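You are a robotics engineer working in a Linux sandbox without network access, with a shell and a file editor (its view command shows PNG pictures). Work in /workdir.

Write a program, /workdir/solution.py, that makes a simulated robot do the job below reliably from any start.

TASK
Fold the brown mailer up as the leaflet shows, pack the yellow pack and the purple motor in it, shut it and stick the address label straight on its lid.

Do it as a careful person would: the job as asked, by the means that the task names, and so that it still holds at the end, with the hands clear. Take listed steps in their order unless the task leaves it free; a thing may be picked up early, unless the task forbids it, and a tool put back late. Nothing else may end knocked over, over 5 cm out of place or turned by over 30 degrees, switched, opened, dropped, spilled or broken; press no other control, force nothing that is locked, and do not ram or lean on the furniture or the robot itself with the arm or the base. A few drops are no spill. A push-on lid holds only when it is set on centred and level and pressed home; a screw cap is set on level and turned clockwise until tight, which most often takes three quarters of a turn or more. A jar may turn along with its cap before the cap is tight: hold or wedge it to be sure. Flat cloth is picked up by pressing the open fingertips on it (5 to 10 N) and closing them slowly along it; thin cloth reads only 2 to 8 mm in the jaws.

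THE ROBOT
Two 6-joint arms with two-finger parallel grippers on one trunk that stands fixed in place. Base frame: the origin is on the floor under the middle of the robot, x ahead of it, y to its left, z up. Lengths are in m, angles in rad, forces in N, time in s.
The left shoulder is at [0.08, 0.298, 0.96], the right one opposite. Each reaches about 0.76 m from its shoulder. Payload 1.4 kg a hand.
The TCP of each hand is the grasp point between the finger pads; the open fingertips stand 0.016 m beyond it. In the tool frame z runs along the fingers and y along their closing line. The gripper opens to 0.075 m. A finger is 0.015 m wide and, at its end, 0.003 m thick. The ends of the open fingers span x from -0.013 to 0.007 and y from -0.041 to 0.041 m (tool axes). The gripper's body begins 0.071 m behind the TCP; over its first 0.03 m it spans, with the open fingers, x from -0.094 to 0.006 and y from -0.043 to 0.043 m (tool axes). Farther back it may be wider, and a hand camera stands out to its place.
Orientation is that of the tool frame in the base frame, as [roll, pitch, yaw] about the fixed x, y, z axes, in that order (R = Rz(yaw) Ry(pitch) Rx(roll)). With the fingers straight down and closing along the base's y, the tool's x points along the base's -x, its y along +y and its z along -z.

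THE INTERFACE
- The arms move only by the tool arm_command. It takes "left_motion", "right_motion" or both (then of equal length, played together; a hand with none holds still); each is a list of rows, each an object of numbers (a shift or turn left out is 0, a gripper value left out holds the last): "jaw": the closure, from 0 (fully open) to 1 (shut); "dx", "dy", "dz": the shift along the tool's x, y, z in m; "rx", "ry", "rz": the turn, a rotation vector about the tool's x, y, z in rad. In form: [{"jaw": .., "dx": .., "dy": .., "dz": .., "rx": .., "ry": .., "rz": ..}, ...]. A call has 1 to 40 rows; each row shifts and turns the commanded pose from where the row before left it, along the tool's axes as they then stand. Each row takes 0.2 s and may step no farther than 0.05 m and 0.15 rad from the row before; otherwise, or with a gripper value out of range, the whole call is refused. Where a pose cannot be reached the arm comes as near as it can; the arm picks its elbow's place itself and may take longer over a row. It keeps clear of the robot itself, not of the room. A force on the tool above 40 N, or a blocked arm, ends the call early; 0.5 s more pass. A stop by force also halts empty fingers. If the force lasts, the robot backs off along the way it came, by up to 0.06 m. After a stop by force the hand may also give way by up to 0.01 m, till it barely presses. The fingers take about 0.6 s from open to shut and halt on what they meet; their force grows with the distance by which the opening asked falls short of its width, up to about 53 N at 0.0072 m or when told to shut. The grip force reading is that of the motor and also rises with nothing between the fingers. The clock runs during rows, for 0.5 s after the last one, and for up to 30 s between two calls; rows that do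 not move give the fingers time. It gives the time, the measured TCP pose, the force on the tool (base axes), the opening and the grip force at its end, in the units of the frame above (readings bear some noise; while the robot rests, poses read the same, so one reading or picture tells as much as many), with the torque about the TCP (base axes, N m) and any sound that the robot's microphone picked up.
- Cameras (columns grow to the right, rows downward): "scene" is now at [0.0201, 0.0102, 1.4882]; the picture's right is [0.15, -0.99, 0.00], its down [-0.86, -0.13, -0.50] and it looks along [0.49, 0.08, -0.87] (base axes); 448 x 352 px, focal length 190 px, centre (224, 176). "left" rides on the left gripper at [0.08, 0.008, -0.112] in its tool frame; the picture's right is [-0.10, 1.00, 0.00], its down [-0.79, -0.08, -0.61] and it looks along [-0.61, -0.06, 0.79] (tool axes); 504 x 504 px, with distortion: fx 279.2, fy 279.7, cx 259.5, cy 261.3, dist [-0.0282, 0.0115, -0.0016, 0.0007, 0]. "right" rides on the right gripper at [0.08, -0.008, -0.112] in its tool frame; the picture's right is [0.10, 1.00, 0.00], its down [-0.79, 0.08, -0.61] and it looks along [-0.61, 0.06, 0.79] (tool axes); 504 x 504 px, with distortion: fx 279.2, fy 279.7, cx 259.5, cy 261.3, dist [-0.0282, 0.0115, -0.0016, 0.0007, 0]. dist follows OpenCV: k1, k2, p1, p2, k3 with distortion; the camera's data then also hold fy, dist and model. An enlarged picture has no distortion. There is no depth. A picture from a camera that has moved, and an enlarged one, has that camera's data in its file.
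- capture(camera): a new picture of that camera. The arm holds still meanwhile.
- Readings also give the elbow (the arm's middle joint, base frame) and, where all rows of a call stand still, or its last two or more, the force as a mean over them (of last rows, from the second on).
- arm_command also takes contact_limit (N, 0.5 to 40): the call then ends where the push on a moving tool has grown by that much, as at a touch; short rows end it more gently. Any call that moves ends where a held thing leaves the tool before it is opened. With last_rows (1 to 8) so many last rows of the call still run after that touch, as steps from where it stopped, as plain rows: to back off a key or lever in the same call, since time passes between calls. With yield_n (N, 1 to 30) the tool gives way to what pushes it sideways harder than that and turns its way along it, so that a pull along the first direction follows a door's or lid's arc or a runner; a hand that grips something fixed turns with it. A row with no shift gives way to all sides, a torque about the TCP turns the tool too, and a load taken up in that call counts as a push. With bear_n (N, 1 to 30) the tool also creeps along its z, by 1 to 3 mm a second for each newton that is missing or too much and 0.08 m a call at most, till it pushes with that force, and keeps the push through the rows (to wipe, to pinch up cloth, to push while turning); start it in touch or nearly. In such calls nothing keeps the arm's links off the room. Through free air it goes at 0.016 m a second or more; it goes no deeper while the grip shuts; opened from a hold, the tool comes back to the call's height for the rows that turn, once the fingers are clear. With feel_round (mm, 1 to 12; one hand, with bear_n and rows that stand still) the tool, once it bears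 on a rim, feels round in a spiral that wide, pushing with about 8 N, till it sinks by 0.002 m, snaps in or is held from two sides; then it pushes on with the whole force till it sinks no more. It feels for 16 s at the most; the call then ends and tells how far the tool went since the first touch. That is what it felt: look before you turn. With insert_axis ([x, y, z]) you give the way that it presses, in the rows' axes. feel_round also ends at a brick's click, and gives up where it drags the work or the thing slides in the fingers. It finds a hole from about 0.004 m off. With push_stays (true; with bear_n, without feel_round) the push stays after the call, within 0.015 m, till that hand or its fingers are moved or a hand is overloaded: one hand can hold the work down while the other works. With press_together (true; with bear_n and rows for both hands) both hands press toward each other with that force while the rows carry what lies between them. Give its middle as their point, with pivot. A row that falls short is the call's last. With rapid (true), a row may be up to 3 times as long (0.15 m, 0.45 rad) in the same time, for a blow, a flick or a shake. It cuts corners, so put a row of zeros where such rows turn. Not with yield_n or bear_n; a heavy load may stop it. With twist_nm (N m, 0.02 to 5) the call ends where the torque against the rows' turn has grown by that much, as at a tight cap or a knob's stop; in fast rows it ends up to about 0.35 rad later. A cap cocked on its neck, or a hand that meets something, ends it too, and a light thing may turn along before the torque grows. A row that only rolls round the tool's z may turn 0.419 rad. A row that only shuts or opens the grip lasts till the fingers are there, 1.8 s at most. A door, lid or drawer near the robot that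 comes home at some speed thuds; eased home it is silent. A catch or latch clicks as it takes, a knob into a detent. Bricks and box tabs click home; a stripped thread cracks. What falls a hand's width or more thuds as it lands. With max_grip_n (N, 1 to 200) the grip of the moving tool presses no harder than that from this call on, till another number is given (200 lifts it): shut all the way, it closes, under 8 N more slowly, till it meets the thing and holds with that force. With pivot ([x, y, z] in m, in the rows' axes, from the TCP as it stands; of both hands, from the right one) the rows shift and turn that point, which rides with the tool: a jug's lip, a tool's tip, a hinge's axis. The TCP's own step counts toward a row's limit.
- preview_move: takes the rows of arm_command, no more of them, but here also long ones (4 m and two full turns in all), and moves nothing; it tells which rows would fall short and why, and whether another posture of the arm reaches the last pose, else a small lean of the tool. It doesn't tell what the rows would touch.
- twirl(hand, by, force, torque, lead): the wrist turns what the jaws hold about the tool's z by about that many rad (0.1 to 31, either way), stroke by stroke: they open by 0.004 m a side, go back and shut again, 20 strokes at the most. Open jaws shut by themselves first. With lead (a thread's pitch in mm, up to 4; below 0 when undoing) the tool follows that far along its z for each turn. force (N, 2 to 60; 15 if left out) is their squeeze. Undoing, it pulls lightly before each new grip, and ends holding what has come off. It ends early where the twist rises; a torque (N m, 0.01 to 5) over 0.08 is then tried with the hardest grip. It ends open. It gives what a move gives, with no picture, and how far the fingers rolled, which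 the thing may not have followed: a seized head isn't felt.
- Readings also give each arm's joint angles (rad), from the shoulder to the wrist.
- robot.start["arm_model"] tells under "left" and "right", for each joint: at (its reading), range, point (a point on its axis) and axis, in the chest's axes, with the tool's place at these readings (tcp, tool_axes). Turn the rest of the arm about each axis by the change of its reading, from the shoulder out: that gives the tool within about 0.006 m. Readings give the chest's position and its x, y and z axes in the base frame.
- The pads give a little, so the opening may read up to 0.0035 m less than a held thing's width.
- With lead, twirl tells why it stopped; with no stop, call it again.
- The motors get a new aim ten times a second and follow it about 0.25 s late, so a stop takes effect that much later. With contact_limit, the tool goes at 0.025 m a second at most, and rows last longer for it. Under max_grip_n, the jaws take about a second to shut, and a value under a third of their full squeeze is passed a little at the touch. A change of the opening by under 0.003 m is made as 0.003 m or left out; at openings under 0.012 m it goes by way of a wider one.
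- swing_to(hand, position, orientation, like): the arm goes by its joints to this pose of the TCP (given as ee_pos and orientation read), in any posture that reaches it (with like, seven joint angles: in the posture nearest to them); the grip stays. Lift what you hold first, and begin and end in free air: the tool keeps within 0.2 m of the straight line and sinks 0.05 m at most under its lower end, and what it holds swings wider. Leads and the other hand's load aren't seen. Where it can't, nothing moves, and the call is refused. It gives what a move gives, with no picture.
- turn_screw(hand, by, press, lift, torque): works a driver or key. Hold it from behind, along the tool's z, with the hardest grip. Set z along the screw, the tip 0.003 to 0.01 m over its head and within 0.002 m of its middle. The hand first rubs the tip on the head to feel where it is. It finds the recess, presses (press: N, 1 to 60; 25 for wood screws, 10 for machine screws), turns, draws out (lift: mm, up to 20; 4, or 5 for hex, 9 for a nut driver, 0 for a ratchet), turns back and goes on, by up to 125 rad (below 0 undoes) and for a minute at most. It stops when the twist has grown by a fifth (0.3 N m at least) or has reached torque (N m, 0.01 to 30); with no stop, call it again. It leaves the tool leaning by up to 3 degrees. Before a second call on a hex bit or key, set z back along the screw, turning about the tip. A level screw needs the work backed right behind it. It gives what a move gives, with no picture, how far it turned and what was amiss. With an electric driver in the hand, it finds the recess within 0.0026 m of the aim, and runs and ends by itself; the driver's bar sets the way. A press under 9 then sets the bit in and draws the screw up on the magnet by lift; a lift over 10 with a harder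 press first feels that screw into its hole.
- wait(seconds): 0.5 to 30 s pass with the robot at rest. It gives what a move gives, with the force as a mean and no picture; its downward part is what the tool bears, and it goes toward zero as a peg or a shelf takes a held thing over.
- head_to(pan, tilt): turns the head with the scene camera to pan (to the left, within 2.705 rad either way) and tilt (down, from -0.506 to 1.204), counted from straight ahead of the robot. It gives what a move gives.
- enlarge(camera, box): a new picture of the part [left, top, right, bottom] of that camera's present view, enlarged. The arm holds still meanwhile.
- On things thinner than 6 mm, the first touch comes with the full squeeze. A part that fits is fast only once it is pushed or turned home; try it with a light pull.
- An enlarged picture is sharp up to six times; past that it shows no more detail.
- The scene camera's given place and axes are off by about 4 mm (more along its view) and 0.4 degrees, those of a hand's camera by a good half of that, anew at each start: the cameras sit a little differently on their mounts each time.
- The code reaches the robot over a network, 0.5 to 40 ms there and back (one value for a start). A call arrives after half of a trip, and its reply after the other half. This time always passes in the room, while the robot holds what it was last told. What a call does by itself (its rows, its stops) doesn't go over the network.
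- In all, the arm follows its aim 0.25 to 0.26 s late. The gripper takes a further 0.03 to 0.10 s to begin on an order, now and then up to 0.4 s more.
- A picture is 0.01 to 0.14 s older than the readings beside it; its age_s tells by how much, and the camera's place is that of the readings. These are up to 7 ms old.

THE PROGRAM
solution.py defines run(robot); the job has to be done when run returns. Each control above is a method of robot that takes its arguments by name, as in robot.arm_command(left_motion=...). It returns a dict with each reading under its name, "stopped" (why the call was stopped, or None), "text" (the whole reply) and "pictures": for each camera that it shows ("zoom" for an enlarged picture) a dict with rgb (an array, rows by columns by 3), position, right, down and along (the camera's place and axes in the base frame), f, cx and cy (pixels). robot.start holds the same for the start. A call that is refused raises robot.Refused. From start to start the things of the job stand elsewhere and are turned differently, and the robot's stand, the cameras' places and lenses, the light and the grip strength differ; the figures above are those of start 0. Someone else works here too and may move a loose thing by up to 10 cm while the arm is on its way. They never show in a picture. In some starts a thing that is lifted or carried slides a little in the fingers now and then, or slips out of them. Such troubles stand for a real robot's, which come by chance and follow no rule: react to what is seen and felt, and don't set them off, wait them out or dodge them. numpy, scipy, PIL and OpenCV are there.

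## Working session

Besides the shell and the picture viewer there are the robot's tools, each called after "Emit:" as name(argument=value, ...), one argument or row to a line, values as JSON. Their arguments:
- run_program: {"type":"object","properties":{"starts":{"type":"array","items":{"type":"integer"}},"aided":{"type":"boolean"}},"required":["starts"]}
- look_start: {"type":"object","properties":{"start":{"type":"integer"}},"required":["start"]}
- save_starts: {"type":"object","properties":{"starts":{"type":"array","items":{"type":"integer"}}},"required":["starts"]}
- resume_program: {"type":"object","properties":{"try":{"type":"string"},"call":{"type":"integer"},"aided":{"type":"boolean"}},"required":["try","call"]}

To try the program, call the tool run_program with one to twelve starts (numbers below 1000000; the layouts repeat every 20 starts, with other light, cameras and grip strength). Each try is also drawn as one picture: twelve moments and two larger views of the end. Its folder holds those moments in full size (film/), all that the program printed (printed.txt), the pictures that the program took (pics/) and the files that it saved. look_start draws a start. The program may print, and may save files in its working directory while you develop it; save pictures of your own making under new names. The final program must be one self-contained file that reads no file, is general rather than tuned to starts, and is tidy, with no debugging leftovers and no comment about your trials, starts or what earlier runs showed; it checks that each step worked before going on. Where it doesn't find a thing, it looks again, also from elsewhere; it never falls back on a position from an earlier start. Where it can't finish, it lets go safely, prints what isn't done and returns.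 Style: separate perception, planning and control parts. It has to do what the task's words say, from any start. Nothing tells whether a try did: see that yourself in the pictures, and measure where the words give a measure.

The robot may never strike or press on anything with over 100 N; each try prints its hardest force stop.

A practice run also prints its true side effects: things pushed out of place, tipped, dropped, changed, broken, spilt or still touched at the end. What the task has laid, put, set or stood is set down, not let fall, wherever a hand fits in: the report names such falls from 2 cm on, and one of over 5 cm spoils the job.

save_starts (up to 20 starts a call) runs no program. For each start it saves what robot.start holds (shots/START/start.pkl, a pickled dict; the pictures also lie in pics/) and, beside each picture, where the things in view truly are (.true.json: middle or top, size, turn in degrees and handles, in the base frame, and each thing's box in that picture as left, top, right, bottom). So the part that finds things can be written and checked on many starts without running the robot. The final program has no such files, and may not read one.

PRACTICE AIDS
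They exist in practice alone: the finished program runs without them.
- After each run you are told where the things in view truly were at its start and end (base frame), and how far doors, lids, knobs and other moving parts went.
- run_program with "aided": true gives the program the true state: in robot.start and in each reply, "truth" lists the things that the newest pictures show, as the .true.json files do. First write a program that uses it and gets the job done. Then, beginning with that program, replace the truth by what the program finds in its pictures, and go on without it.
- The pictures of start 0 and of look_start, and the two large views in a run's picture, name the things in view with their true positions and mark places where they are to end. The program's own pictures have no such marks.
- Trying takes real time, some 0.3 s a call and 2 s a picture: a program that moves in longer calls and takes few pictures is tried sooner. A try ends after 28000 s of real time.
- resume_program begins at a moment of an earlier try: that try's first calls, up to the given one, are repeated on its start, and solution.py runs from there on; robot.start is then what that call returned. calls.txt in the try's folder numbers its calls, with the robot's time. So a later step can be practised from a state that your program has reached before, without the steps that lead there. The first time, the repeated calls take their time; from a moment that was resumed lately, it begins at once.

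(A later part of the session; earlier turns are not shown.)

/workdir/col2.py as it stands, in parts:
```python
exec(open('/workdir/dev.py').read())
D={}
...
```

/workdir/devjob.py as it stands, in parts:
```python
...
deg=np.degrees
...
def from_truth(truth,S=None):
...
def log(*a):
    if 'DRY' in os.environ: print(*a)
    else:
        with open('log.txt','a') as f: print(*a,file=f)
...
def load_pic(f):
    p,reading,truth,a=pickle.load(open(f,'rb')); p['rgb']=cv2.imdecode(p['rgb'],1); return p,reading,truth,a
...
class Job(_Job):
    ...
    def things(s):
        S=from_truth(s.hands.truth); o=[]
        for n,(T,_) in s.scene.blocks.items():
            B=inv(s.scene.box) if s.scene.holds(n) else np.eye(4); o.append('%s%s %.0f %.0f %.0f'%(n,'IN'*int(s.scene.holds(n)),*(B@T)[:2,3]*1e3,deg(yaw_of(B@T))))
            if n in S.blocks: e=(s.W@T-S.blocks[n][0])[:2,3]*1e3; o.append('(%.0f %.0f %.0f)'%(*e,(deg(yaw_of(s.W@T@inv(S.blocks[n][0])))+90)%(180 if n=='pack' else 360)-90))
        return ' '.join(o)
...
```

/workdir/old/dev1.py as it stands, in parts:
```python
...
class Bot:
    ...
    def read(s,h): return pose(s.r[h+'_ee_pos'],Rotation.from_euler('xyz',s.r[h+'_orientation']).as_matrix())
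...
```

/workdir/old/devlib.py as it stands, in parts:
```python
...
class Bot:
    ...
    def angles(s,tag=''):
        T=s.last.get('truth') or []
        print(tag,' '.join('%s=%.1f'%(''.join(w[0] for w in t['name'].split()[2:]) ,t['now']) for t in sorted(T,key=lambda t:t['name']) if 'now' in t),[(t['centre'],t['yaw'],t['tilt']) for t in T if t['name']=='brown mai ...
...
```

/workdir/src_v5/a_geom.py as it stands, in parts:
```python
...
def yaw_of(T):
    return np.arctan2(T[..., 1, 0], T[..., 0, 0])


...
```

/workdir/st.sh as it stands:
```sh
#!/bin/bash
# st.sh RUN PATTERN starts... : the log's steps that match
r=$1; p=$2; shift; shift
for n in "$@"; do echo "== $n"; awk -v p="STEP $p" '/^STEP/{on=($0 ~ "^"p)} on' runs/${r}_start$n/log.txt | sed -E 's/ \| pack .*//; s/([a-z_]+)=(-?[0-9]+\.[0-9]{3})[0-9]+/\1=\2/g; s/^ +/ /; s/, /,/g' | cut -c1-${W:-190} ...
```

```bash
cd /workdir && for s in 4112 5134 7176 9205; do grep -B1 'STEP shut_lid try 0' runs/080_start$s/log.txt | head -1 | sed 's/feL.*innerL=[0-9]*//; s/feR.*innerR=[0-9]*//; s/feeder.*//'; W=400 ./st.sh 080 'shut' $s | sed -E 's/ (fe|be|outer|top|inner)[LR]=[0-9]+(\(![0-9]+\))?//g; s/packIN.*//' | cut -c1-150 ; done
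```

```text
  look p409 501 -16 -99.0 front=88 back=90 tuck=51  wingL=101  wingR=100  | packIN 39 8 99 (1 0 1) motorIN -22 5 -88 (0 1 -0) 
== 4112
STEP shut_lid try 0 call 410 t=1059
 plan shut the lid right u=0.008 across=-35 flip=-0.282 first_lean=5 room 15 cost 11 4s 
 11 c414 r o56 e[11,2,16] F[-1,0,14] | 508 -20 -99.0 front=89 back=91 lid=71 tuck=104 wingL=100 wingR=104
 12 c415 r o56 e[11,3,15] F[-1,-1,1] | 508 -20 -99.0 front=89 back=91 lid=71 tuck=103 wingL=100 wingR=104
 13 c416 r o75 e[-2,1,-4] F[-3,0,-1] | 508 -20 -99.0 front=89 back=89 lid=73 tuck=104 wingL=100 wingR=102
 look p418 505 -17 -98.3 front=88 back=91 lid=73 tuck=100 wingL=101 wingR=100  | 
STEP shut_lid try 1 call 419 t=1087
 plan shut the lid right u=-1.63e-05 across=0.004 flip=-0.451 first_lean=-4 room 24 cost 1 1s 
 4 c423 r o57 e[-4,1,28] F[0,-1,19] | 501 -19 -99.0 tip=20 front=89 back=91 lid=73 tuck=103 wingL=100 wingR=107
 5 c424 r o57 e[-3,-1,28] F[-2,-2,9] | 501 -19 -99.0 tip=20 front=89 back=91 lid=72 tuck=103 wingL=100 wingR=108
 TROUBLE Trouble the right hand cannot reach
 look p430 511 -18 -94.9 front=88 back=91 lid=73 tuck=100 wingL=101 wingR=100  | 
STEP shut_lid try 2 call 431 t=1110
 plan shut the lid right u=-1.23e-05 across=-0.007 flip=-1 first_lean=-4 room 24 cost 1 1s 
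 4 c435 r o57 e[0,-3,0] F[0,0,10] | 514 -20 -96.0 front=89 back=88 lid=92 tuck=89 wingL=100 wingR=102
 5 c436 r o57 e[-1,-2,1] F[-2,-2,-1] | 514 -20 -96.0 front=89 back=88 lid=93 tuck=88 wingL=100 wingR=102
 TROUBLE Trouble the right hand cannot reach
 look p443 511 -18 -95.3 front=88 back=91 lid=94 tuck=100 wingL=101 wingR=100  | 
  look p532 547 -34 -94.9 front=88 back=92 tuck=51  wingL=88  wingR=94  | packIN 38 9 92 (-1 0 1) motorIN -24 6 -90 (1 -1 -1) 
== 5134
STEP shut_lid try 0 call 533 t=1295
 plan shut the lid right u=0.025 across=-35 flip=0.245 first_lean=5 room 8 cost 36 3s 
 11 c537 r o56 e[15,-5,12] F[2,0,13] | 544 -41 -95.0 front=87 back=91 lid=75 tuck=100 wingL=92 wingR=91
 12 c538 r o56 e[13,-2,13] F[0,-1,1] | 541 -42 -96.0 front=88 back=91 lid=74 tuck=101 wingL=92 wingR=91
 13 c539 r o75 e[-1,-2,-2] F[-3,0,-1] | 536 -45 -98.0 front=89 back=91 lid=73 tuck=102 wingL=92 wingR=91
 look p541 537 -37 -98.2 front=87 back=91 lid=76 tuck=100 wingL=88 wingR=94  | 
STEP shut_lid try 1 call 542 t=1323
 plan shut the lid right u=-2.6e-05 across=0.000 flip=-1 first_lean=-4 room 30 cost 2 1s 
 4 c546 r o56 e[-3,-2,-3] F[1,0,11] | 535 -46 -99.0 front=89 back=89 lid=94 tuck=88 wingL=92 wingR=91
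 5 c547 r o56 e[-2,-4,0] F[5,3,0] | 535 -46 -99.0 front=89 back=89 lid=94 tuck=88 wingL=92 wingR=91
 TROUBLE Trouble the right hand cannot reach
 look p555 537 -37 -98.5 front=88 back=91 lid=91 tuck=100 wingL=88 wingR=94  | 
  look p535 473 131 -89.9 front=82(!89) back=90 tuck=53  wingL=97  wingR=96  | packIN 44 14 90 (0 0 -2) motorIN -22 10 -87 (2 0 -1) 
== 7176
STEP shut_lid try 0 call 536 t=1188
 plan shut the lid left u=-1.28e-05 across=11.6 flip=-0.435 first_lean=4.32 room 17 cost 7 4s 
 11 c540 l o54 e[14,-2,14] F[-2,0,16] | 478 130 -91.0 front=89 back=91 lid=71 tuck=104 wingL=96 wingR=101
 12 c541 l o54 e[15,-3,15] F[0,1,2] | 478 130 -91.0 front=89 back=91 lid=70 tuck=104 wingL=96 wingR=102
 13 c542 l o75 e[-1,0,-3] F[-1,0,-1] | 478 130 -91.0 front=89 back=90 lid=71 tuck=104 wingL=96 wingR=101
 look p544 477 130 -90.4 front=82(!89) back=91 lid=71 tuck=79 wingL=97 wingR=96  | 
STEP shut_lid try 1 call 545 t=1217
 plan shut the lid left u=-5.93e-05 across=-0.000 flip=0.978 first_lean=-4 room 23 cost 3 2s 
 4 c549 l o56 e[26,5,31] F[3,0,22] | 476 126 -90.0 front=89 back=91 lid=73 tuck=103 wingL=96 wingR=111
 5 c550 l o56 e[26,4,33] F[2,1,11] | 476 126 -90.0 front=89 back=91 lid=73 tuck=102 wingL=96 wingR=113
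 6 c551 l o75 e[0,1,0] F[0,0,0] | 474 126 -90.0 front=89 back=90 lid=75 tuck=103 wingL=96 wingR=114
 look p553 474 127 -89.1 front=82(!89) back=91 lid=76(!73) tuck=100 wingL=97 wingR=96  | 
STEP shut_lid try 2 call 554 t=1238
 plan shut the lid left u=2.12e-07 across=0.009 flip=1 first_lean=-3.99 room 30 cost 3 2s 
 4 c558 l o57 e[-4,3,-4] F[-1,1,11] | 473 127 -89.0 front=89 back=90 lid=93 tuck=88 wingL=96 wingR=143
 5 c559 l o57 e[-2,3,-3] F[1,0,0] | 473 127 -89.0 front=89 back=90 lid=93 tuck=88 wingL=96 wingR=143
 6 c560 l o75 e[0,1,0] F[-3,1,-2] | 473 127 -89.0 front=89 back=90 lid=93 tuck=88 wingL=96 wingR=143
 look p562 473 127 -88.8 front=82(!89) back=91 lid=94 tuck=90 wingL=97 wingR=96  | 
  look p484 472 -54 -72.4 front=80(!89) back=88 lid=2(!-1) tuck=53  wingL=91  wingR=101  | packIN 51 14 94 (0 -2 1) motorIN -22 -5 -93 (2 1 -3) 
== 9205
STEP shut_lid try 0 call 485 t=1249
 plan shut the lid left u=-0.010 across=35 flip=0.446 first_lean=5 room 16 cost 13 4s 
 11 c489 l o57 e[9,-2,14] F[-1,0,14] | 474 -55 -73.0 front=89 back=91 lid=71 tuck=103 wingL=93 wingR=103
 12 c490 l o57 e[9,-4,14] F[-2,2,2] | 474 -55 -73.0 front=89 back=91 lid=71 tuck=104 wingL=93 wingR=104
 13 c491 l o75 e[0,0,-4] F[0,0,-1] | 474 -55 -73.0 front=89 back=90 lid=71 tuck=104 wingL=93 wingR=103
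 look p493 474 -54 -72.6 front=80(!89) back=87(!91) lid=76(!71) tuck=95(!104) wingL=92 wingR=101  | 
STEP shut_lid try 1 call 494 t=1279
 plan shut the lid right u=4.99e-06 across=0.005 flip=0.898 first_lean=-4 room 23 cost 3 1s 
 4 c498 r o56 e[21,9,26] F[1,0,18] | 474 -54 -73.0 front=89 back=91 lid=74 tuck=102 wingL=93 wingR=113
 5 c499 r o56 e[23,9,27] F[3,0,9] | 474 -54 -73.0 front=89 back=91 lid=74 tuck=102 wingL=93 wingR=115
 6 c500 r o75 e[-1,-1,0] F[-2,-2,-1] | 474 -56 -74.0 front=89 back=90 lid=75 tuck=102 wingL=93 wingR=115
 look p502 473 -54 -73.7 front=80(!89) back=87(!91) lid=82(!74) tuck=95(!102) wingL=92 wingR=101(!115)  | 
STEP shut_lid try 2 call 503 t=1300
 plan shut the lid right u=3.8e-05 across=-0.000 flip=0.262 first_lean=-4.01 room 21 cost 2 1s 
 4 c507 r o56 e[-10,-10,-8] F[-1,-1,10] | 473 -53 -75.0 front=89 back=90 lid=93 tuck=88 wingL=93 wingR=143
 5 c508 r o56 e[-3,-3,-3] F[-3,-1,0] | 473 -53 -75.0 front=89 back=90 lid=93 tuck=88 wingL=93 wingR=143
 6 c509 r o75 e[-1,-1,0] F[-1,-1,-1] | 473 -53 -75.0 front=89 back=90 lid=93 tuck=88 wingL=93 wingR=143
 look p511 472 -52 -74.9 front=80(!89) back=87(!91) lid=106(!92) tuck=90 wingL=92 wingR=101(!143)  | 
```

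```bash
cd /workdir && cat > t8.py <<'E'
exec(open('/workdir/dev.py').read())
import re
for r in sys.argv[1:]:
  for d in sorted(glob.glob(f'runs/{r}_*')):
    L=open(d+'/log.txt').read().split('\n')
    k=[i for i,l in enumerate(L) if l.startswith('STEP shut_lid try 0')]
    if not k: continue
    k=k[-1]; p=int(re.search(r'look p(\d+)',L[k-1])[1]); truth=load_pic(d+'/p_%03d.pkl'%p)[2]; S=from_truth(truth); o=[]
    for n in('pack','motor'):
        if n in S.blocks: T=inv(S.box)@S.blocks[n][0]; o.append('%s %.0f %.0f %.0f'%(n,*T[:2,3]*1e3,deg(yaw_of(T))))
    res=[l for l in L[k:k+5] if 'lid=' in l and ' c' in l]
    print(d[5:],*o,'wings %.0f %.0f'%(S.angles['wingL'],S.angles['wingR']),re.sub(r'(flip|u)=\S+ ','',L[k+1][20:])[:42],'->',re.findall(r'lid=\d+|tuck=\d+|wing.=\d+',res[0]) if res else '')
E
python t8.py 078 079 080; diff <(grep -A22 'def shut_lid' src_v4/i_steps.py) <(grep -A22 'def shut_lid' src/i_steps.py); grep -A3 '^ITEMS' src_v4/g_moves.py
```

```text
079_start21 pack 38 13 -85 motor -23 -5 90 wings 0 0 left across=35 first_lean=5 room 16 cost 1 -> ['lid=93', 'tuck=88', 'wingL=98', 'wingR=89']
079_start23 pack 38 3 91 motor -23 -4 90 wings 0 0 right across=-35 first_lean=4.6 room 14 co -> ['lid=92', 'tuck=88', 'wingR=102']
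079_start26 pack 37 6 -86 motor -23 3 -90 wings 0 0 right across=-35 first_lean=5 room 15 cost -> ['lid=93', 'tuck=88', 'wingL=97', 'wingR=102']
079_start28 pack 40 2 -85 motor -23 3 -90 wings 0 0 left across=34.6 first_lean=4.93 room 17 c -> ['lid=72', 'tuck=103', 'wingL=102', 'wingR=102']
079_start29 pack 38 2 93 motor -24 -4 89 wings 0 0 left across=27.9 first_lean=0.79 room 17 c -> ['lid=92', 'tuck=88', 'wingL=98', 'wingR=102']
079_start30 pack 40 7 95 motor -22 4 -90 wings 0 0 right across=-34.4 first_lean=-4 room 18 c -> ['lid=94', 'tuck=88', 'wingL=99', 'wingR=98']
079_start31 pack 40 2 91 motor -23 -2 93 wings 0 99 right across=-19.7 first_lean=5 room 16 co -> ['lid=93', 'tuck=88', 'wingL=95', 'wingR=99']
079_start33 pack 39 2 -89 motor -22 -5 93 wings 96 0 left across=23.6 first_lean=-1.03 room 17  -> ['lid=93', 'tuck=88', 'wingL=96', 'wingR=98']
079_start37 pack 39 4 -88 motor -21 4 -93 wings 0 96 right across=-18.1 first_lean=-4 room 18 c -> ['lid=92', 'tuck=88', 'wingL=99', 'wingR=96']
079_start39 pack 41 7 93 motor -20 3 -90 wings 0 0 right across=-35 first_lean=5 room 11 cost -> ['lid=92', 'tuck=88', 'wingR=95']
080_start3084 pack 38 0 104 motor -412 -200 102 wings 91 0 left across=6.9 first_lean=5 room 14 cost  -> ['lid=93', 'tuck=88', 'wingL=91', 'wingR=93']
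080_start4112 pack 39 6 -83 motor -22 5 -89 wings 0 0 right across=-35 first_lean=5 room 15 cost -> ['lid=71', 'tuck=104', 'wingL=100', 'wingR=104']
080_start5134 pack 39 8 -89 motor -23 4 -90 wings 0 0 right across=-35 first_lean=5 room 8 cost  -> ['lid=75', 'tuck=100', 'wingL=92', 'wingR=91']
080_start7176 pack 44 14 -88 motor -22 9 -86 wings 96 0 left across=11.6 first_lean=4.32 room 17 c -> ['lid=71', 'tuck=104', 'wingL=96', 'wingR=101']
080_start9205 pack 50 13 92 motor -22 -7 -90 wings 0 100 left across=35 first_lean=5 room 16 cost 1 -> ['lid=71', 'tuck=103', 'wingL=93', 'wingR=103']
ITEMS = {"pack": dict(grip=(0, 0, 0.004), widths=np.array([0.04, 0.056]), every=1, squeeze=9, spared=[(0, 0, -0.1)],
                        alike=180, seat=(0.02, 0.004, 90), turns=(0, 0), span=(0.026, 0.044)),
         "motor": dict(grip=(0.019, 0, -0.007), widths=np.array([0.026, 0.026]), every=2, squeeze=30, alike=0,
                        spared=[(0.006, y, z) for y in (-0.014, 0.014) for z in (-0.01, 0.002)] + [(-0.026, 0, 0.018)],
```

```bash
cd /workdir && W=400 ./st.sh 080 'roll_side R|seat_side R' 5134 | sed -E 's/ (fe|be|outer|top|inner)[L]=[0-9]+(\(![0-9]+\))?//g; s/pack.*//; s/ l o[0-9]+ e[^|]*\|/ |/' | cut -c1-170 | head -50
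```

```text
== 5134
STEP roll_side R try 0 call 248 t=700
 plan roll the side wall right v=-0.005 lean=28.5 first_lean=24.8 first_across=51.4 across=36.2 hold_u=0.050 hold_skew=-26.6 hold_flip=0.519 room 11 cost 10 16s 
 1 c251 r o12 e[-1,0,0] F[-1,0,0] | 487 -30 -103.0 front=88 back=89
 2 c253 r o12 e[-1,0,0] F[0,-1,0] | 488 -29 -103.0 tip=7 front=89 back=89
 3 c254 r o12 e[-1,0,0] F[1,0,0] | 488 -30 -103.0 front=89 back=89
 7 c255 r o12 e[0,3,2] F[1,-1,0] | 484 -28 -103.0 front=89 back=89 outerR=21 topR=8 innerR=7
 8 c256 r o12 e[-1,2,2] F[1,-1,-1] | 485 -28 -103.0 front=89 back=89 outerR=21 topR=8 innerR=7
 18 c257 r o36 e[1,3,2] F[-1,0,2] | 485 -28 -103.0 front=89 back=89 feR=89 beR=89 outerR=89 topR=98 innerR=48
 19 c258 r o29 e[1,3,1] F[-1,0,2] | 485 -28 -103.0 front=89 back=89 feR=89 beR=89 outerR=89 topR=98 innerR=59
 20 c259 r o23 e[0,4,5] F[-2,-2,4] | 485 -28 -103.0 front=89 back=89 feR=90 beR=90 outerR=90 topR=88 innerR=75
 21 c260 r o15 e[1,5,5] F[-2,-1,4] | 485 -27 -103.0 front=89 back=89 feR=90 beR=90 outerR=90 topR=71 innerR=102
 TEXT 261 arm_command ['stopped in row 1 (right hand): the held thing left the tool; the commanded pose is now the measured one']
 22 c262 r o10 e[0,3,1] F[0,0,1] | 485 -27 -103.0 front=89 back=89 feR=90 beR=90 outerR=90 topR=70 innerR=110
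 stroke c263 r o19 e[-4,-2,-1] F[0,4,3] | 485 -27 -103.0 front=89 back=89 feR=90 beR=90 outerR=90 topR=69 innerR=110
 eased c264 r o19 e[-4,-2,-4] F[1,3,2] | 485 -27 -103.0 front=89 back=89 feR=90 beR=90 outerR=90 topR=69 innerR=110
 stroke c266 r o19 e[-6,-3,-3] F[2,7,3] | 485 -28 -103.0 front=89 back=89 feR=90 beR=90 outerR=90 topR=77 innerR=103
 eased c267 r o19 e[-6,-3,-5] F[0,2,3] | 484 -28 -103.0 front=89 back=89 feR=90 beR=90 outerR=90 topR=78 innerR=103
 stroke c269 r o19 e[-7,-6,-3] F[1,8,6] | 483 -31 -104.0 front=88 back=89 feR=89 beR=90 outerR=90 topR=80 innerR=101
 eased c270 r o19 e[-8,-6,-5] F[0,3,2] | 483 -31 -104.0 front=89 back=89 feR=90 beR=90 outerR=90 topR=80 innerR=100
 TEXT 272 arm_command ['heard: click']
 23 c272 r o30 e[-2,-2,-1] F[-1,0,0] | 483 -31 -104.0 front=89 back=89 feR=90 beR=90 outerR=90 topR=80 innerR=99
 24 c273 r o30 e[-1,0,-4] F[-1,-2,0] | 483 -31 -104.0 front=90 back=91 feR=90 outerR=90 topR=80 innerR=99
 28 c274 r o30 e[-1,0,-3] F[0,0,0] | 483 -30 -104.0 front=90 back=89 feR=90 outerR=90 topR=80 innerR=99
 look p278 485 -22 -103.6 front=82 back=89 feR=91 beR=83 outerR=88 topR=90(!80) innerR=90 
STEP seat_side R try 0 call 288 t=782
 plan seat the side wall right v=0 tilt=7.17 flip=-1 room 18 cost 2 0s 
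 1 c291 r o0 e[0,1,2] F[-1,-1,1] | 483 -30 -104.0 front=90 back=89 feR=90 beR=90 outerR=90 topR=80 innerR=99
 2 c293 r o0 e[-2,2,-2] F[0,1,15] | 483 -30 -104.0 front=90 back=90 feR=89 beR=89 outerR=90 topR=90 innerR=90
 4 c294 r o0 e[0,0,-2] F[0,0,-1] | 483 -30 -104.0 front=90 back=90 feR=89 beR=89 outerR=90 topR=90 innerR=90
 look p296 485 -22 -103.6 front=82 back=89 feR=91 beR=83 outerR=88 topR=90 innerR=90 
STEP roll_side R try 1 call 297 t=797
 plan roll the side wall right v=0.000 lean=31 first_lean=33.9 first_across=58 across=29.1 hold_u=0.028 hold_skew=-43.3 hold_flip=0.141 room 11 cost 11 3s 
 plan roll the side wall right v=0.000 lean=31 first_lean=28.7 first_across=57.5 across=28.2 hold_u=0.035 hold_skew=-36.8 hold_flip=0.463 room 11 cost 6 5s ELSEWHERE 471 
 plan move the mailer right u=-0.028 skew=0.001 flip=-0.98 room 19 cost 2 2s 
 1 c300 r o36 e[-2,1,2] F[-2,-3,1] | 483 -30 -104.0 front=90 back=90 feR=89 outerR=89 topR=90 innerR=90
 2 c302 r o3 e[-1,0,1] F[1,1,1] | 480 -30 -104.0 tip=8 front=90 back=90 feR=89 outerR=88 topR=90 innerR=90
 7 c303 r o3 e[0,0,1] F[1,1,4] | 468 -11 -89.0 tip=8 front=90 back=90 feR=89 outerR=89 topR=90 innerR=90
 9 c304 r o36 e[2,-2,-3] F[1,0,-1] | 468 -10 -88.0 front=90 back=90 feR=89 outerR=90 topR=90
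 TROUBLE Postponed 
 look p310 471 -2 -88.2 front=84 back=89 feR=91 beR=83 outerR=89 topR=90 innerR=90 
STEP roll_side R try 1 call 311 t=827
 plan roll the side wall right v=2.15e-05 lean=30.6 first_lean=14.3 first_across=58 across=33.2 hold_u=0.035 hold_skew=-36.8 hold_flip=0.78 room 11 cost 6 2s 
 1 c314 r o34 e[0,0,1] F[-1,0,0] | 468 -10 -88.0 front=90 back=89 feR=89 beR=89 outerR=90 topR=90 innerR=90
 2 c316 r o34 e[0,0,1] F[-1,-1,0] | 468 -9 -88.0 tip=5 front=90 back=100 feR=89 beR=89 outerR=90 topR=90 innerR=90
 3 c317 r o34 e[0,0,1] F[0,-2,0] | 468 -9 -88.0 front=90 back=94 feR=89 beR=89 outerR=90 topR=90 innerR=90
 5 c318 r o14 e[-6,-1,-2] F[0,0,-1] | 468 -9 -88.0 front=90 back=94 feR=89 beR=89 outerR=90 topR=89 innerR=90
 6 c319 r o10 e[-6,0,-3] F[0,0,1] | 468 -9 -88.0 front=90 back=94 feR=90 beR=90 outerR=90 topR=89 innerR=91
 stroke c320 r o18 e[-6,-5,-2] F[-1,5,4] | 467 -9 -88.0 front=89 back=91 feR=89 beR=89 outerR=90 topR=88 innerR=92
 eased c321 r o18 e[-6,-5,-3] F[0,4,2] | 467 -9 -88.0 front=89 back=91 feR=89 beR=89 outerR=90 topR=88 innerR=92
```

```bash
cd /workdir && sed -n 1,150p src/f_plan.py; sed -n 118,216p src/e_clear.py
```

```text
# ======================================================================================
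# Planning: hand poses for a piece of work, and routes between them
# ======================================================================================
class Way:
    """A place for a point of the tool, the tool's axes, the jaws' opening and the push, in the base frame."""

    def __init__(self, T, opening=0.0, point=TIP, force=(0, 0, 0)):
        self.T, self.opening, self.point, self.force = T, opening, np.asarray(point, float), np.asarray(force, float)
        self.room = PLENTY

    def pushing(self, force):
        return Way(self.T, self.opening, self.point, force)

    def opened(self, opening):
        return Way(self.T, opening, self.point, self.force)

    def moved(self, shift):
        return Way(shifted(self.T, shift), self.opening, self.point)

    def backed(self, distance):
        return self.moved(-distance * self.T[..., :3, 2])


def way(frame, place, R, opening=0.0, point=TIP, force=(0, 0, 0)):
    """A Way that is given in another frame."""
    return Way(frame @ pose(np.asarray(place) - turned(R, point), R), opening, point, turned(frame[..., :3, :3], force))


@dataclass
class Stage:
    """One moment of a piece of work: the scene then, the hands' ways and what their fingers touch."""
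    scene: Scene
    ways: dict
    touched: dict
    anchored: bool = False     # the ways do not go by the mailer's place
    step: float = 0.02         # length of the rows that lead here
    free: bool = False         # the hands come here by any free route ...
    load: tuple = None         # ... maybe with a block in the jaws
    pause: float = None        # seconds of rest
    settle: bool = False       # the working hand makes good what it lags
    check: object = None       # raises Trouble unless all is well
    grip: float = None         # the greatest squeeze from here on
    weighed: bool = True


class Script:
    """The stages of a piece of work for a working and a holding hand; what is not given anew stays as it is."""

    def __init__(self, hand, scene, touched=(), held=(), anchored=False):
        self.hand, self.scene, self.anchored, self.ways, self.stages = hand, scene, anchored, {}, []
        self.touched = {hand: touched, other_than(hand): held}

    def add(self, work=None, hold=None, scene=None, **manner):
        given = {self.hand: work, other_than(self.hand): hold}
        self.ways = {**self.ways, **{hand: w for hand, w in given.items() if w}}
        self.scene = scene or self.scene
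        self.stages.append(Stage(self.scene, self.ways, self.touched, self.anchored, **manner))

    def via(self, *given, **manner):
        """A stage that lies so near to others that its room need not be looked at."""
        self.add(*given, weighed=False, **manner)

    def or_else(self, **angles):
        """The last stage has to leave room at these angles, too."""
        self.stages.append(Stage(self.scene.but(**angles), self.ways, self.touched, step=None))


def leeway(arms, stages, cost, limit, moves=None):
    """For each candidate: the least room (m) that the arms have in these stages, and its cost with that of the
    tight places added. Candidates whose cost passes the limit are given up.

    With `moves`, the mailer is first taken along these displacements, and the work is done at the last one."""
    count, joints, stages = len(cost), {}, [stage for stage in stages if stage.weighed]
    least, cost = np.full(count, PLENTY), cost.copy()

    def weigh(room, which=slice(None), weight=1):
        least[which] = np.minimum(least[which], room)
        cost[which] += weight * np.maximum(WANTED_ROOM - room, 0) ** 3 / WANTED_ROOM ** 2

    if moves:
        before, *between, after = (stages[0].scene.room_to_move(moved) for moved in moves)
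        weigh(np.minimum(after, np.min(between, 0) + 0.008 - np.minimum(before, 0.004)), weight=4)
    for stage in stages:
        for hand, w in stage.ways.items():
            if w not in joints:
                arm, moved = arms[hand], moves[-1] if moves and not stage.anchored else np.eye(4)
                q = np.broadcast_to(arm.joints_for(moved @ w.T, 2), (count, 6))
                joints[w] = [q, q + arm.lead(q, turned(moved[..., :3, :3], w.force), w.point) if w.force.any() else q]
                slack = np.minimum(arm.slack(np.array(joints[w])).min(0), arm.slack(arm.solve(inv(arm.foot) @ moved @ w.T)))
                weigh(np.minimum(w.room, 0.004 + 0.08 * slack))
    cost[np.argsort(cost)[300:]] += 1
    limit = min(limit, 1.0)
    for stage in stages:
        alive = np.flatnonzero(cost <= limit)
        if not len(alive):
            break
        limbs = {hand: [Limb(arms[hand], q[alive], w.opening, truly) for q, truly in zip(joints[w], (True, False))]
                 for hand, w in stage.ways.items()}
        for hand, (true, aimed) in limbs.items():
            room = stage.scene.room(true, stage.touched[hand], moved=moves[-1][alive] if moves else None)
            weigh(np.minimum(room, aimed.room_to_trunk()), alive)
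        if len(limbs) == 2:
            weigh(np.min([a.room_to_limb(b) for a, b in zip(limbs["left"], limbs["right"])], 0), alive)
    return least, np.where(cost <= limit, cost, cost + 1)


def breed(judge, ranges, seed=0, hint=None, rounds=30, count=200, kept=40):
    """Values in these ranges of which the judge thinks best, with the room and the cost that it gives them."""
    rng = np.random.default_rng(seed)
    low, high = np.array(list(ranges.values()), float).T
    values = rng.uniform(low, high, (1200, len(low)))
    if hint:
        known = [name in hint for name in ranges]
        values[:1 if all(known) else 300, known] = [hint[name] for name in ranges if name in hint]
    best = np.zeros((0, len(low) + 2))
    for turn in range(rounds):
        least, cost = judge(dict(zip(ranges, values.T)), best[-1, -1] if turn else np.inf)
        best = np.vstack([best, np.c_[values, least, cost]])
        best = best[np.argsort(best[:, -1])[:kept]]
        a, b, c = best[rng.integers(kept, size=(3, count)), :-2]
        step = rng.normal(size=a.shape) * (high - low) * 10 ** rng.uniform(-1.7, -0.5, (count, 1))
        values = a + (b - c) * rng.uniform(-0.4, 0.6, (count, 1)).clip(0) + step * (rng.uniform(size=a.shape) < 0.35)
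        values = np.clip(values, low, high)
    return dict(zip(ranges, best[0])), best[0, -2], best[0, -1]


HANDY_PLACE = pose([0.42, 0, 0], rot(-Z * np.pi / 2))
RELOCATIONS = dict(shift_x=(-0.12, 0.12), shift_y=(-0.16, 0.16), swing=(-60, 60))


def handy_place(scene, from_feeder):
    """The place where both arms reach the mailer best, as far as the feeder allows."""
    return shifted(HANDY_PLACE, vec(0, max(scene.blocks["feeder"][0][1, 3] + from_feeder, 0.02), scene.floor))


def awkwardness(box, place=HANDY_PLACE, filled=False):
    """A cost that grows as the mailer stands farther from a place. Once filled, it should keep facing the robot for its label."""
    turn = np.abs(yaw_of(inv(place) @ box))
    return 0.02 * np.linalg.norm((box - place)[..., :2, 3], axis=-1) + 0.003 * turn + 0.1 * filled * np.maximum(turn - 0.3, 0)


def relocation(box, share, shift_x, shift_y, swing):
    return pose(share * vec(shift_x, shift_y, 0)) @ turn_about(box[:3, 3], vec(0, 0, rad(share * swing)))


class Plan:
    """The best values for a hand's script, with the mailer where it is or where it had better be."""

        edges = apply(self.T, finger_corners(self.opening, 0.012) + finger_corners(self.opening, FINGER_LENGTH))
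        through = np.zeros(len(self.q), bool)
        for name, T in panels.items():
            a, b = np.split(((edges.reshape(-1, 3) - T[:3, 3]) @ T[:3, :3]).reshape(edges.shape), 2, 1)
            crossing = a[..., 2] * b[..., 2] < 0
            if crossing.any():
                a, b = a[crossing], b[crossing]
                through[np.nonzero(crossing)[0][beyond(OUTLINES[name], a + (b - a) * a[:, 2:] / (a - b)[:, 2:]) < -0.002]] = True
        return through


def block_points(T, size, gap=0.016):
    """Points on the sides and the top of a block whose middle is at pose T."""
    grid = np.stack(np.meshgrid(*[np.linspace(-0.5, 0.5, int(s / gap) + 2) for s in size]), -1).reshape(-1, 3)
    return apply(T, grid[(np.abs(grid[:, :2]).max(1) > 0.499) | (grid[:, 2] > 0.499)] * size)


def block_room(T, size, P):
    return np.max([np.abs(along) - length / 2 for along, length in zip(coordinates(T, P), size)], 0).min(-1)


class Scene:
    """What is known of the workplace: the mailer's pose and fold angles, and the blocks around it."""

    def __init__(self, box, angles, blocks, floor, board=None):
        self.box, self.blocks, self.floor, self.board = box, dict(blocks), floor, board
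        self.angles = {**dict.fromkeys(HINGES, 0.0), **angles}

    def but(self, box=None, **angles):
        return Scene(self.box if box is None else box, {**self.angles, **angles}, self.blocks, self.floor, self.board)

    def laid_flat(self):
        """The scene once the base, if it stands tipped about its back crease, is pressed down."""
        level = pose(np.r_[apply(self.box, BACK_CREASE)[:2], self.floor], rot(Z * yaw_of(self.box)))
        return self.but(level @ pose(-BACK_CREASE))

    def panel(self, name):
        return self.box @ panel_pose(name, self.angles)

    @cached_property
    def points(self):
        return {name: apply(self.panel(name), P) for name, P in PANEL_POINTS.items()}

    @cached_property
    def raised(self):
        """The poses of the panels that stand up from the board."""
        return {name: self.panel(name) for name, P in self.points.items() if P[:, 2].max() > self.floor + 0.004}

    @cached_property
    def _distances(self):
        shapes = [(apply(self.panel(name), P) - self.box[:3, 3])[:, :2] * 500 + 250 for name, P in PANEL_CORNERS.items()]
        outside = np.uint8(paint((500, 500), shapes) == 0)
        return (cv2.distanceTransform(outside, cv2.DIST_L2, 5) - cv2.distanceTransform(1 - outside, cv2.DIST_L2, 5)) / 500

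    def off_mailer(self, P):
        """How far points lie outside the mailer, as seen from above."""
        return sample(self._distances, (P - self.box[:3, 3])[..., :2] * 500 + 250)

    def on_board(self, P):
        return -beyond(self.board[:, :2], P)

    def holds(self, name):
        return name in self.blocks and beyond(OUTLINES["base"], apply(inv(self.box), self.blocks[name][0][:3, 3])) < 0

    def with_mailer_moved(self, T):
        blocks = {name: (T @ at if self.holds(name) else at, size) for name, (at, size) in self.blocks.items()}
        return Scene(T @ self.box, self.angles, blocks, self.floor, self.board)

    def room_to_move(self, moved):
        """Room of the mailer to the things around it and to the board's rim after each of these moves."""
        things = np.vstack([block_points(*block) for name, block in self.blocks.items() if not self.holds(name)])
        corners = apply(moved, np.vstack([apply(self.panel(name), P) for name, P in PANEL_CORNERS.items()]))
        return np.min([self.off_mailer(apply(inv(moved), things[things[:, 2] < self.floor + 0.005])).min(-1),
                       self.on_board(corners[:, :4]).min(-1), corners[..., 0].min(-1) - TRUNK_FRONT,
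                       self.board[:, 0].max() + BEHIND_BOARD - corners[..., 0].max(-1)], 0)

    def placed(self, name, T):
        """The scene with a block at another pose, or without it."""
        blocks = {**self.blocks, name: (T, SIZES[name])}
        return Scene(self.box, self.angles, {k: block for k, block in blocks.items() if block[0] is not None}, self.floor, self.board)

    def room(self, limb, touched=(), tips_may_touch=True, moved=None):
        """Room of a limb to all but the other arm; the fingers may lie against the touched things.

        The mailer may be taken as moved, differently for each of the limb's postures."""
        room = np.minimum(limb.room_to_floor(self.floor), limb.room_to_trunk())
        if self.board is not None:
            tips = limb.points[:, :4]
            room = np.min([room, self.board[:, 0].max() + BEHIND_BOARD - limb.points[..., 0].max(-1),
                           np.where(tips[..., 2] < self.floor + 0.006, self.on_board(tips) + 0.03, PLENTY).min(-1)], 0)
        near, apart, things = ([np.zeros((0, 3))] for _ in range(3))
        things += [block_points(*block) for name, block in self.blocks.items() if name not in touched and not self.holds(name)]
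        apart += [block_points(*block) for name, block in self.blocks.items() if self.holds(name)]
        for name in self.raised:
            (near if name in touched else apart).append(self.points[name][self.points[name][:, 2] > self.floor + 0.004])
        room = np.minimum(room, limb.room_to_points(np.vstack(things), tips_may_touch))
        limb = limb if moved is None else limb.carried(inv(moved))
        return np.min([room, limb.room_to_points(np.vstack(apart), tips_may_touch), limb.room_to_points(np.vstack(near)) + 0.012,
                       np.where(limb.pierces({name: T for name, T in self.raised.items() if name not in touched}), -0.005, PLENTY)], 0)
```

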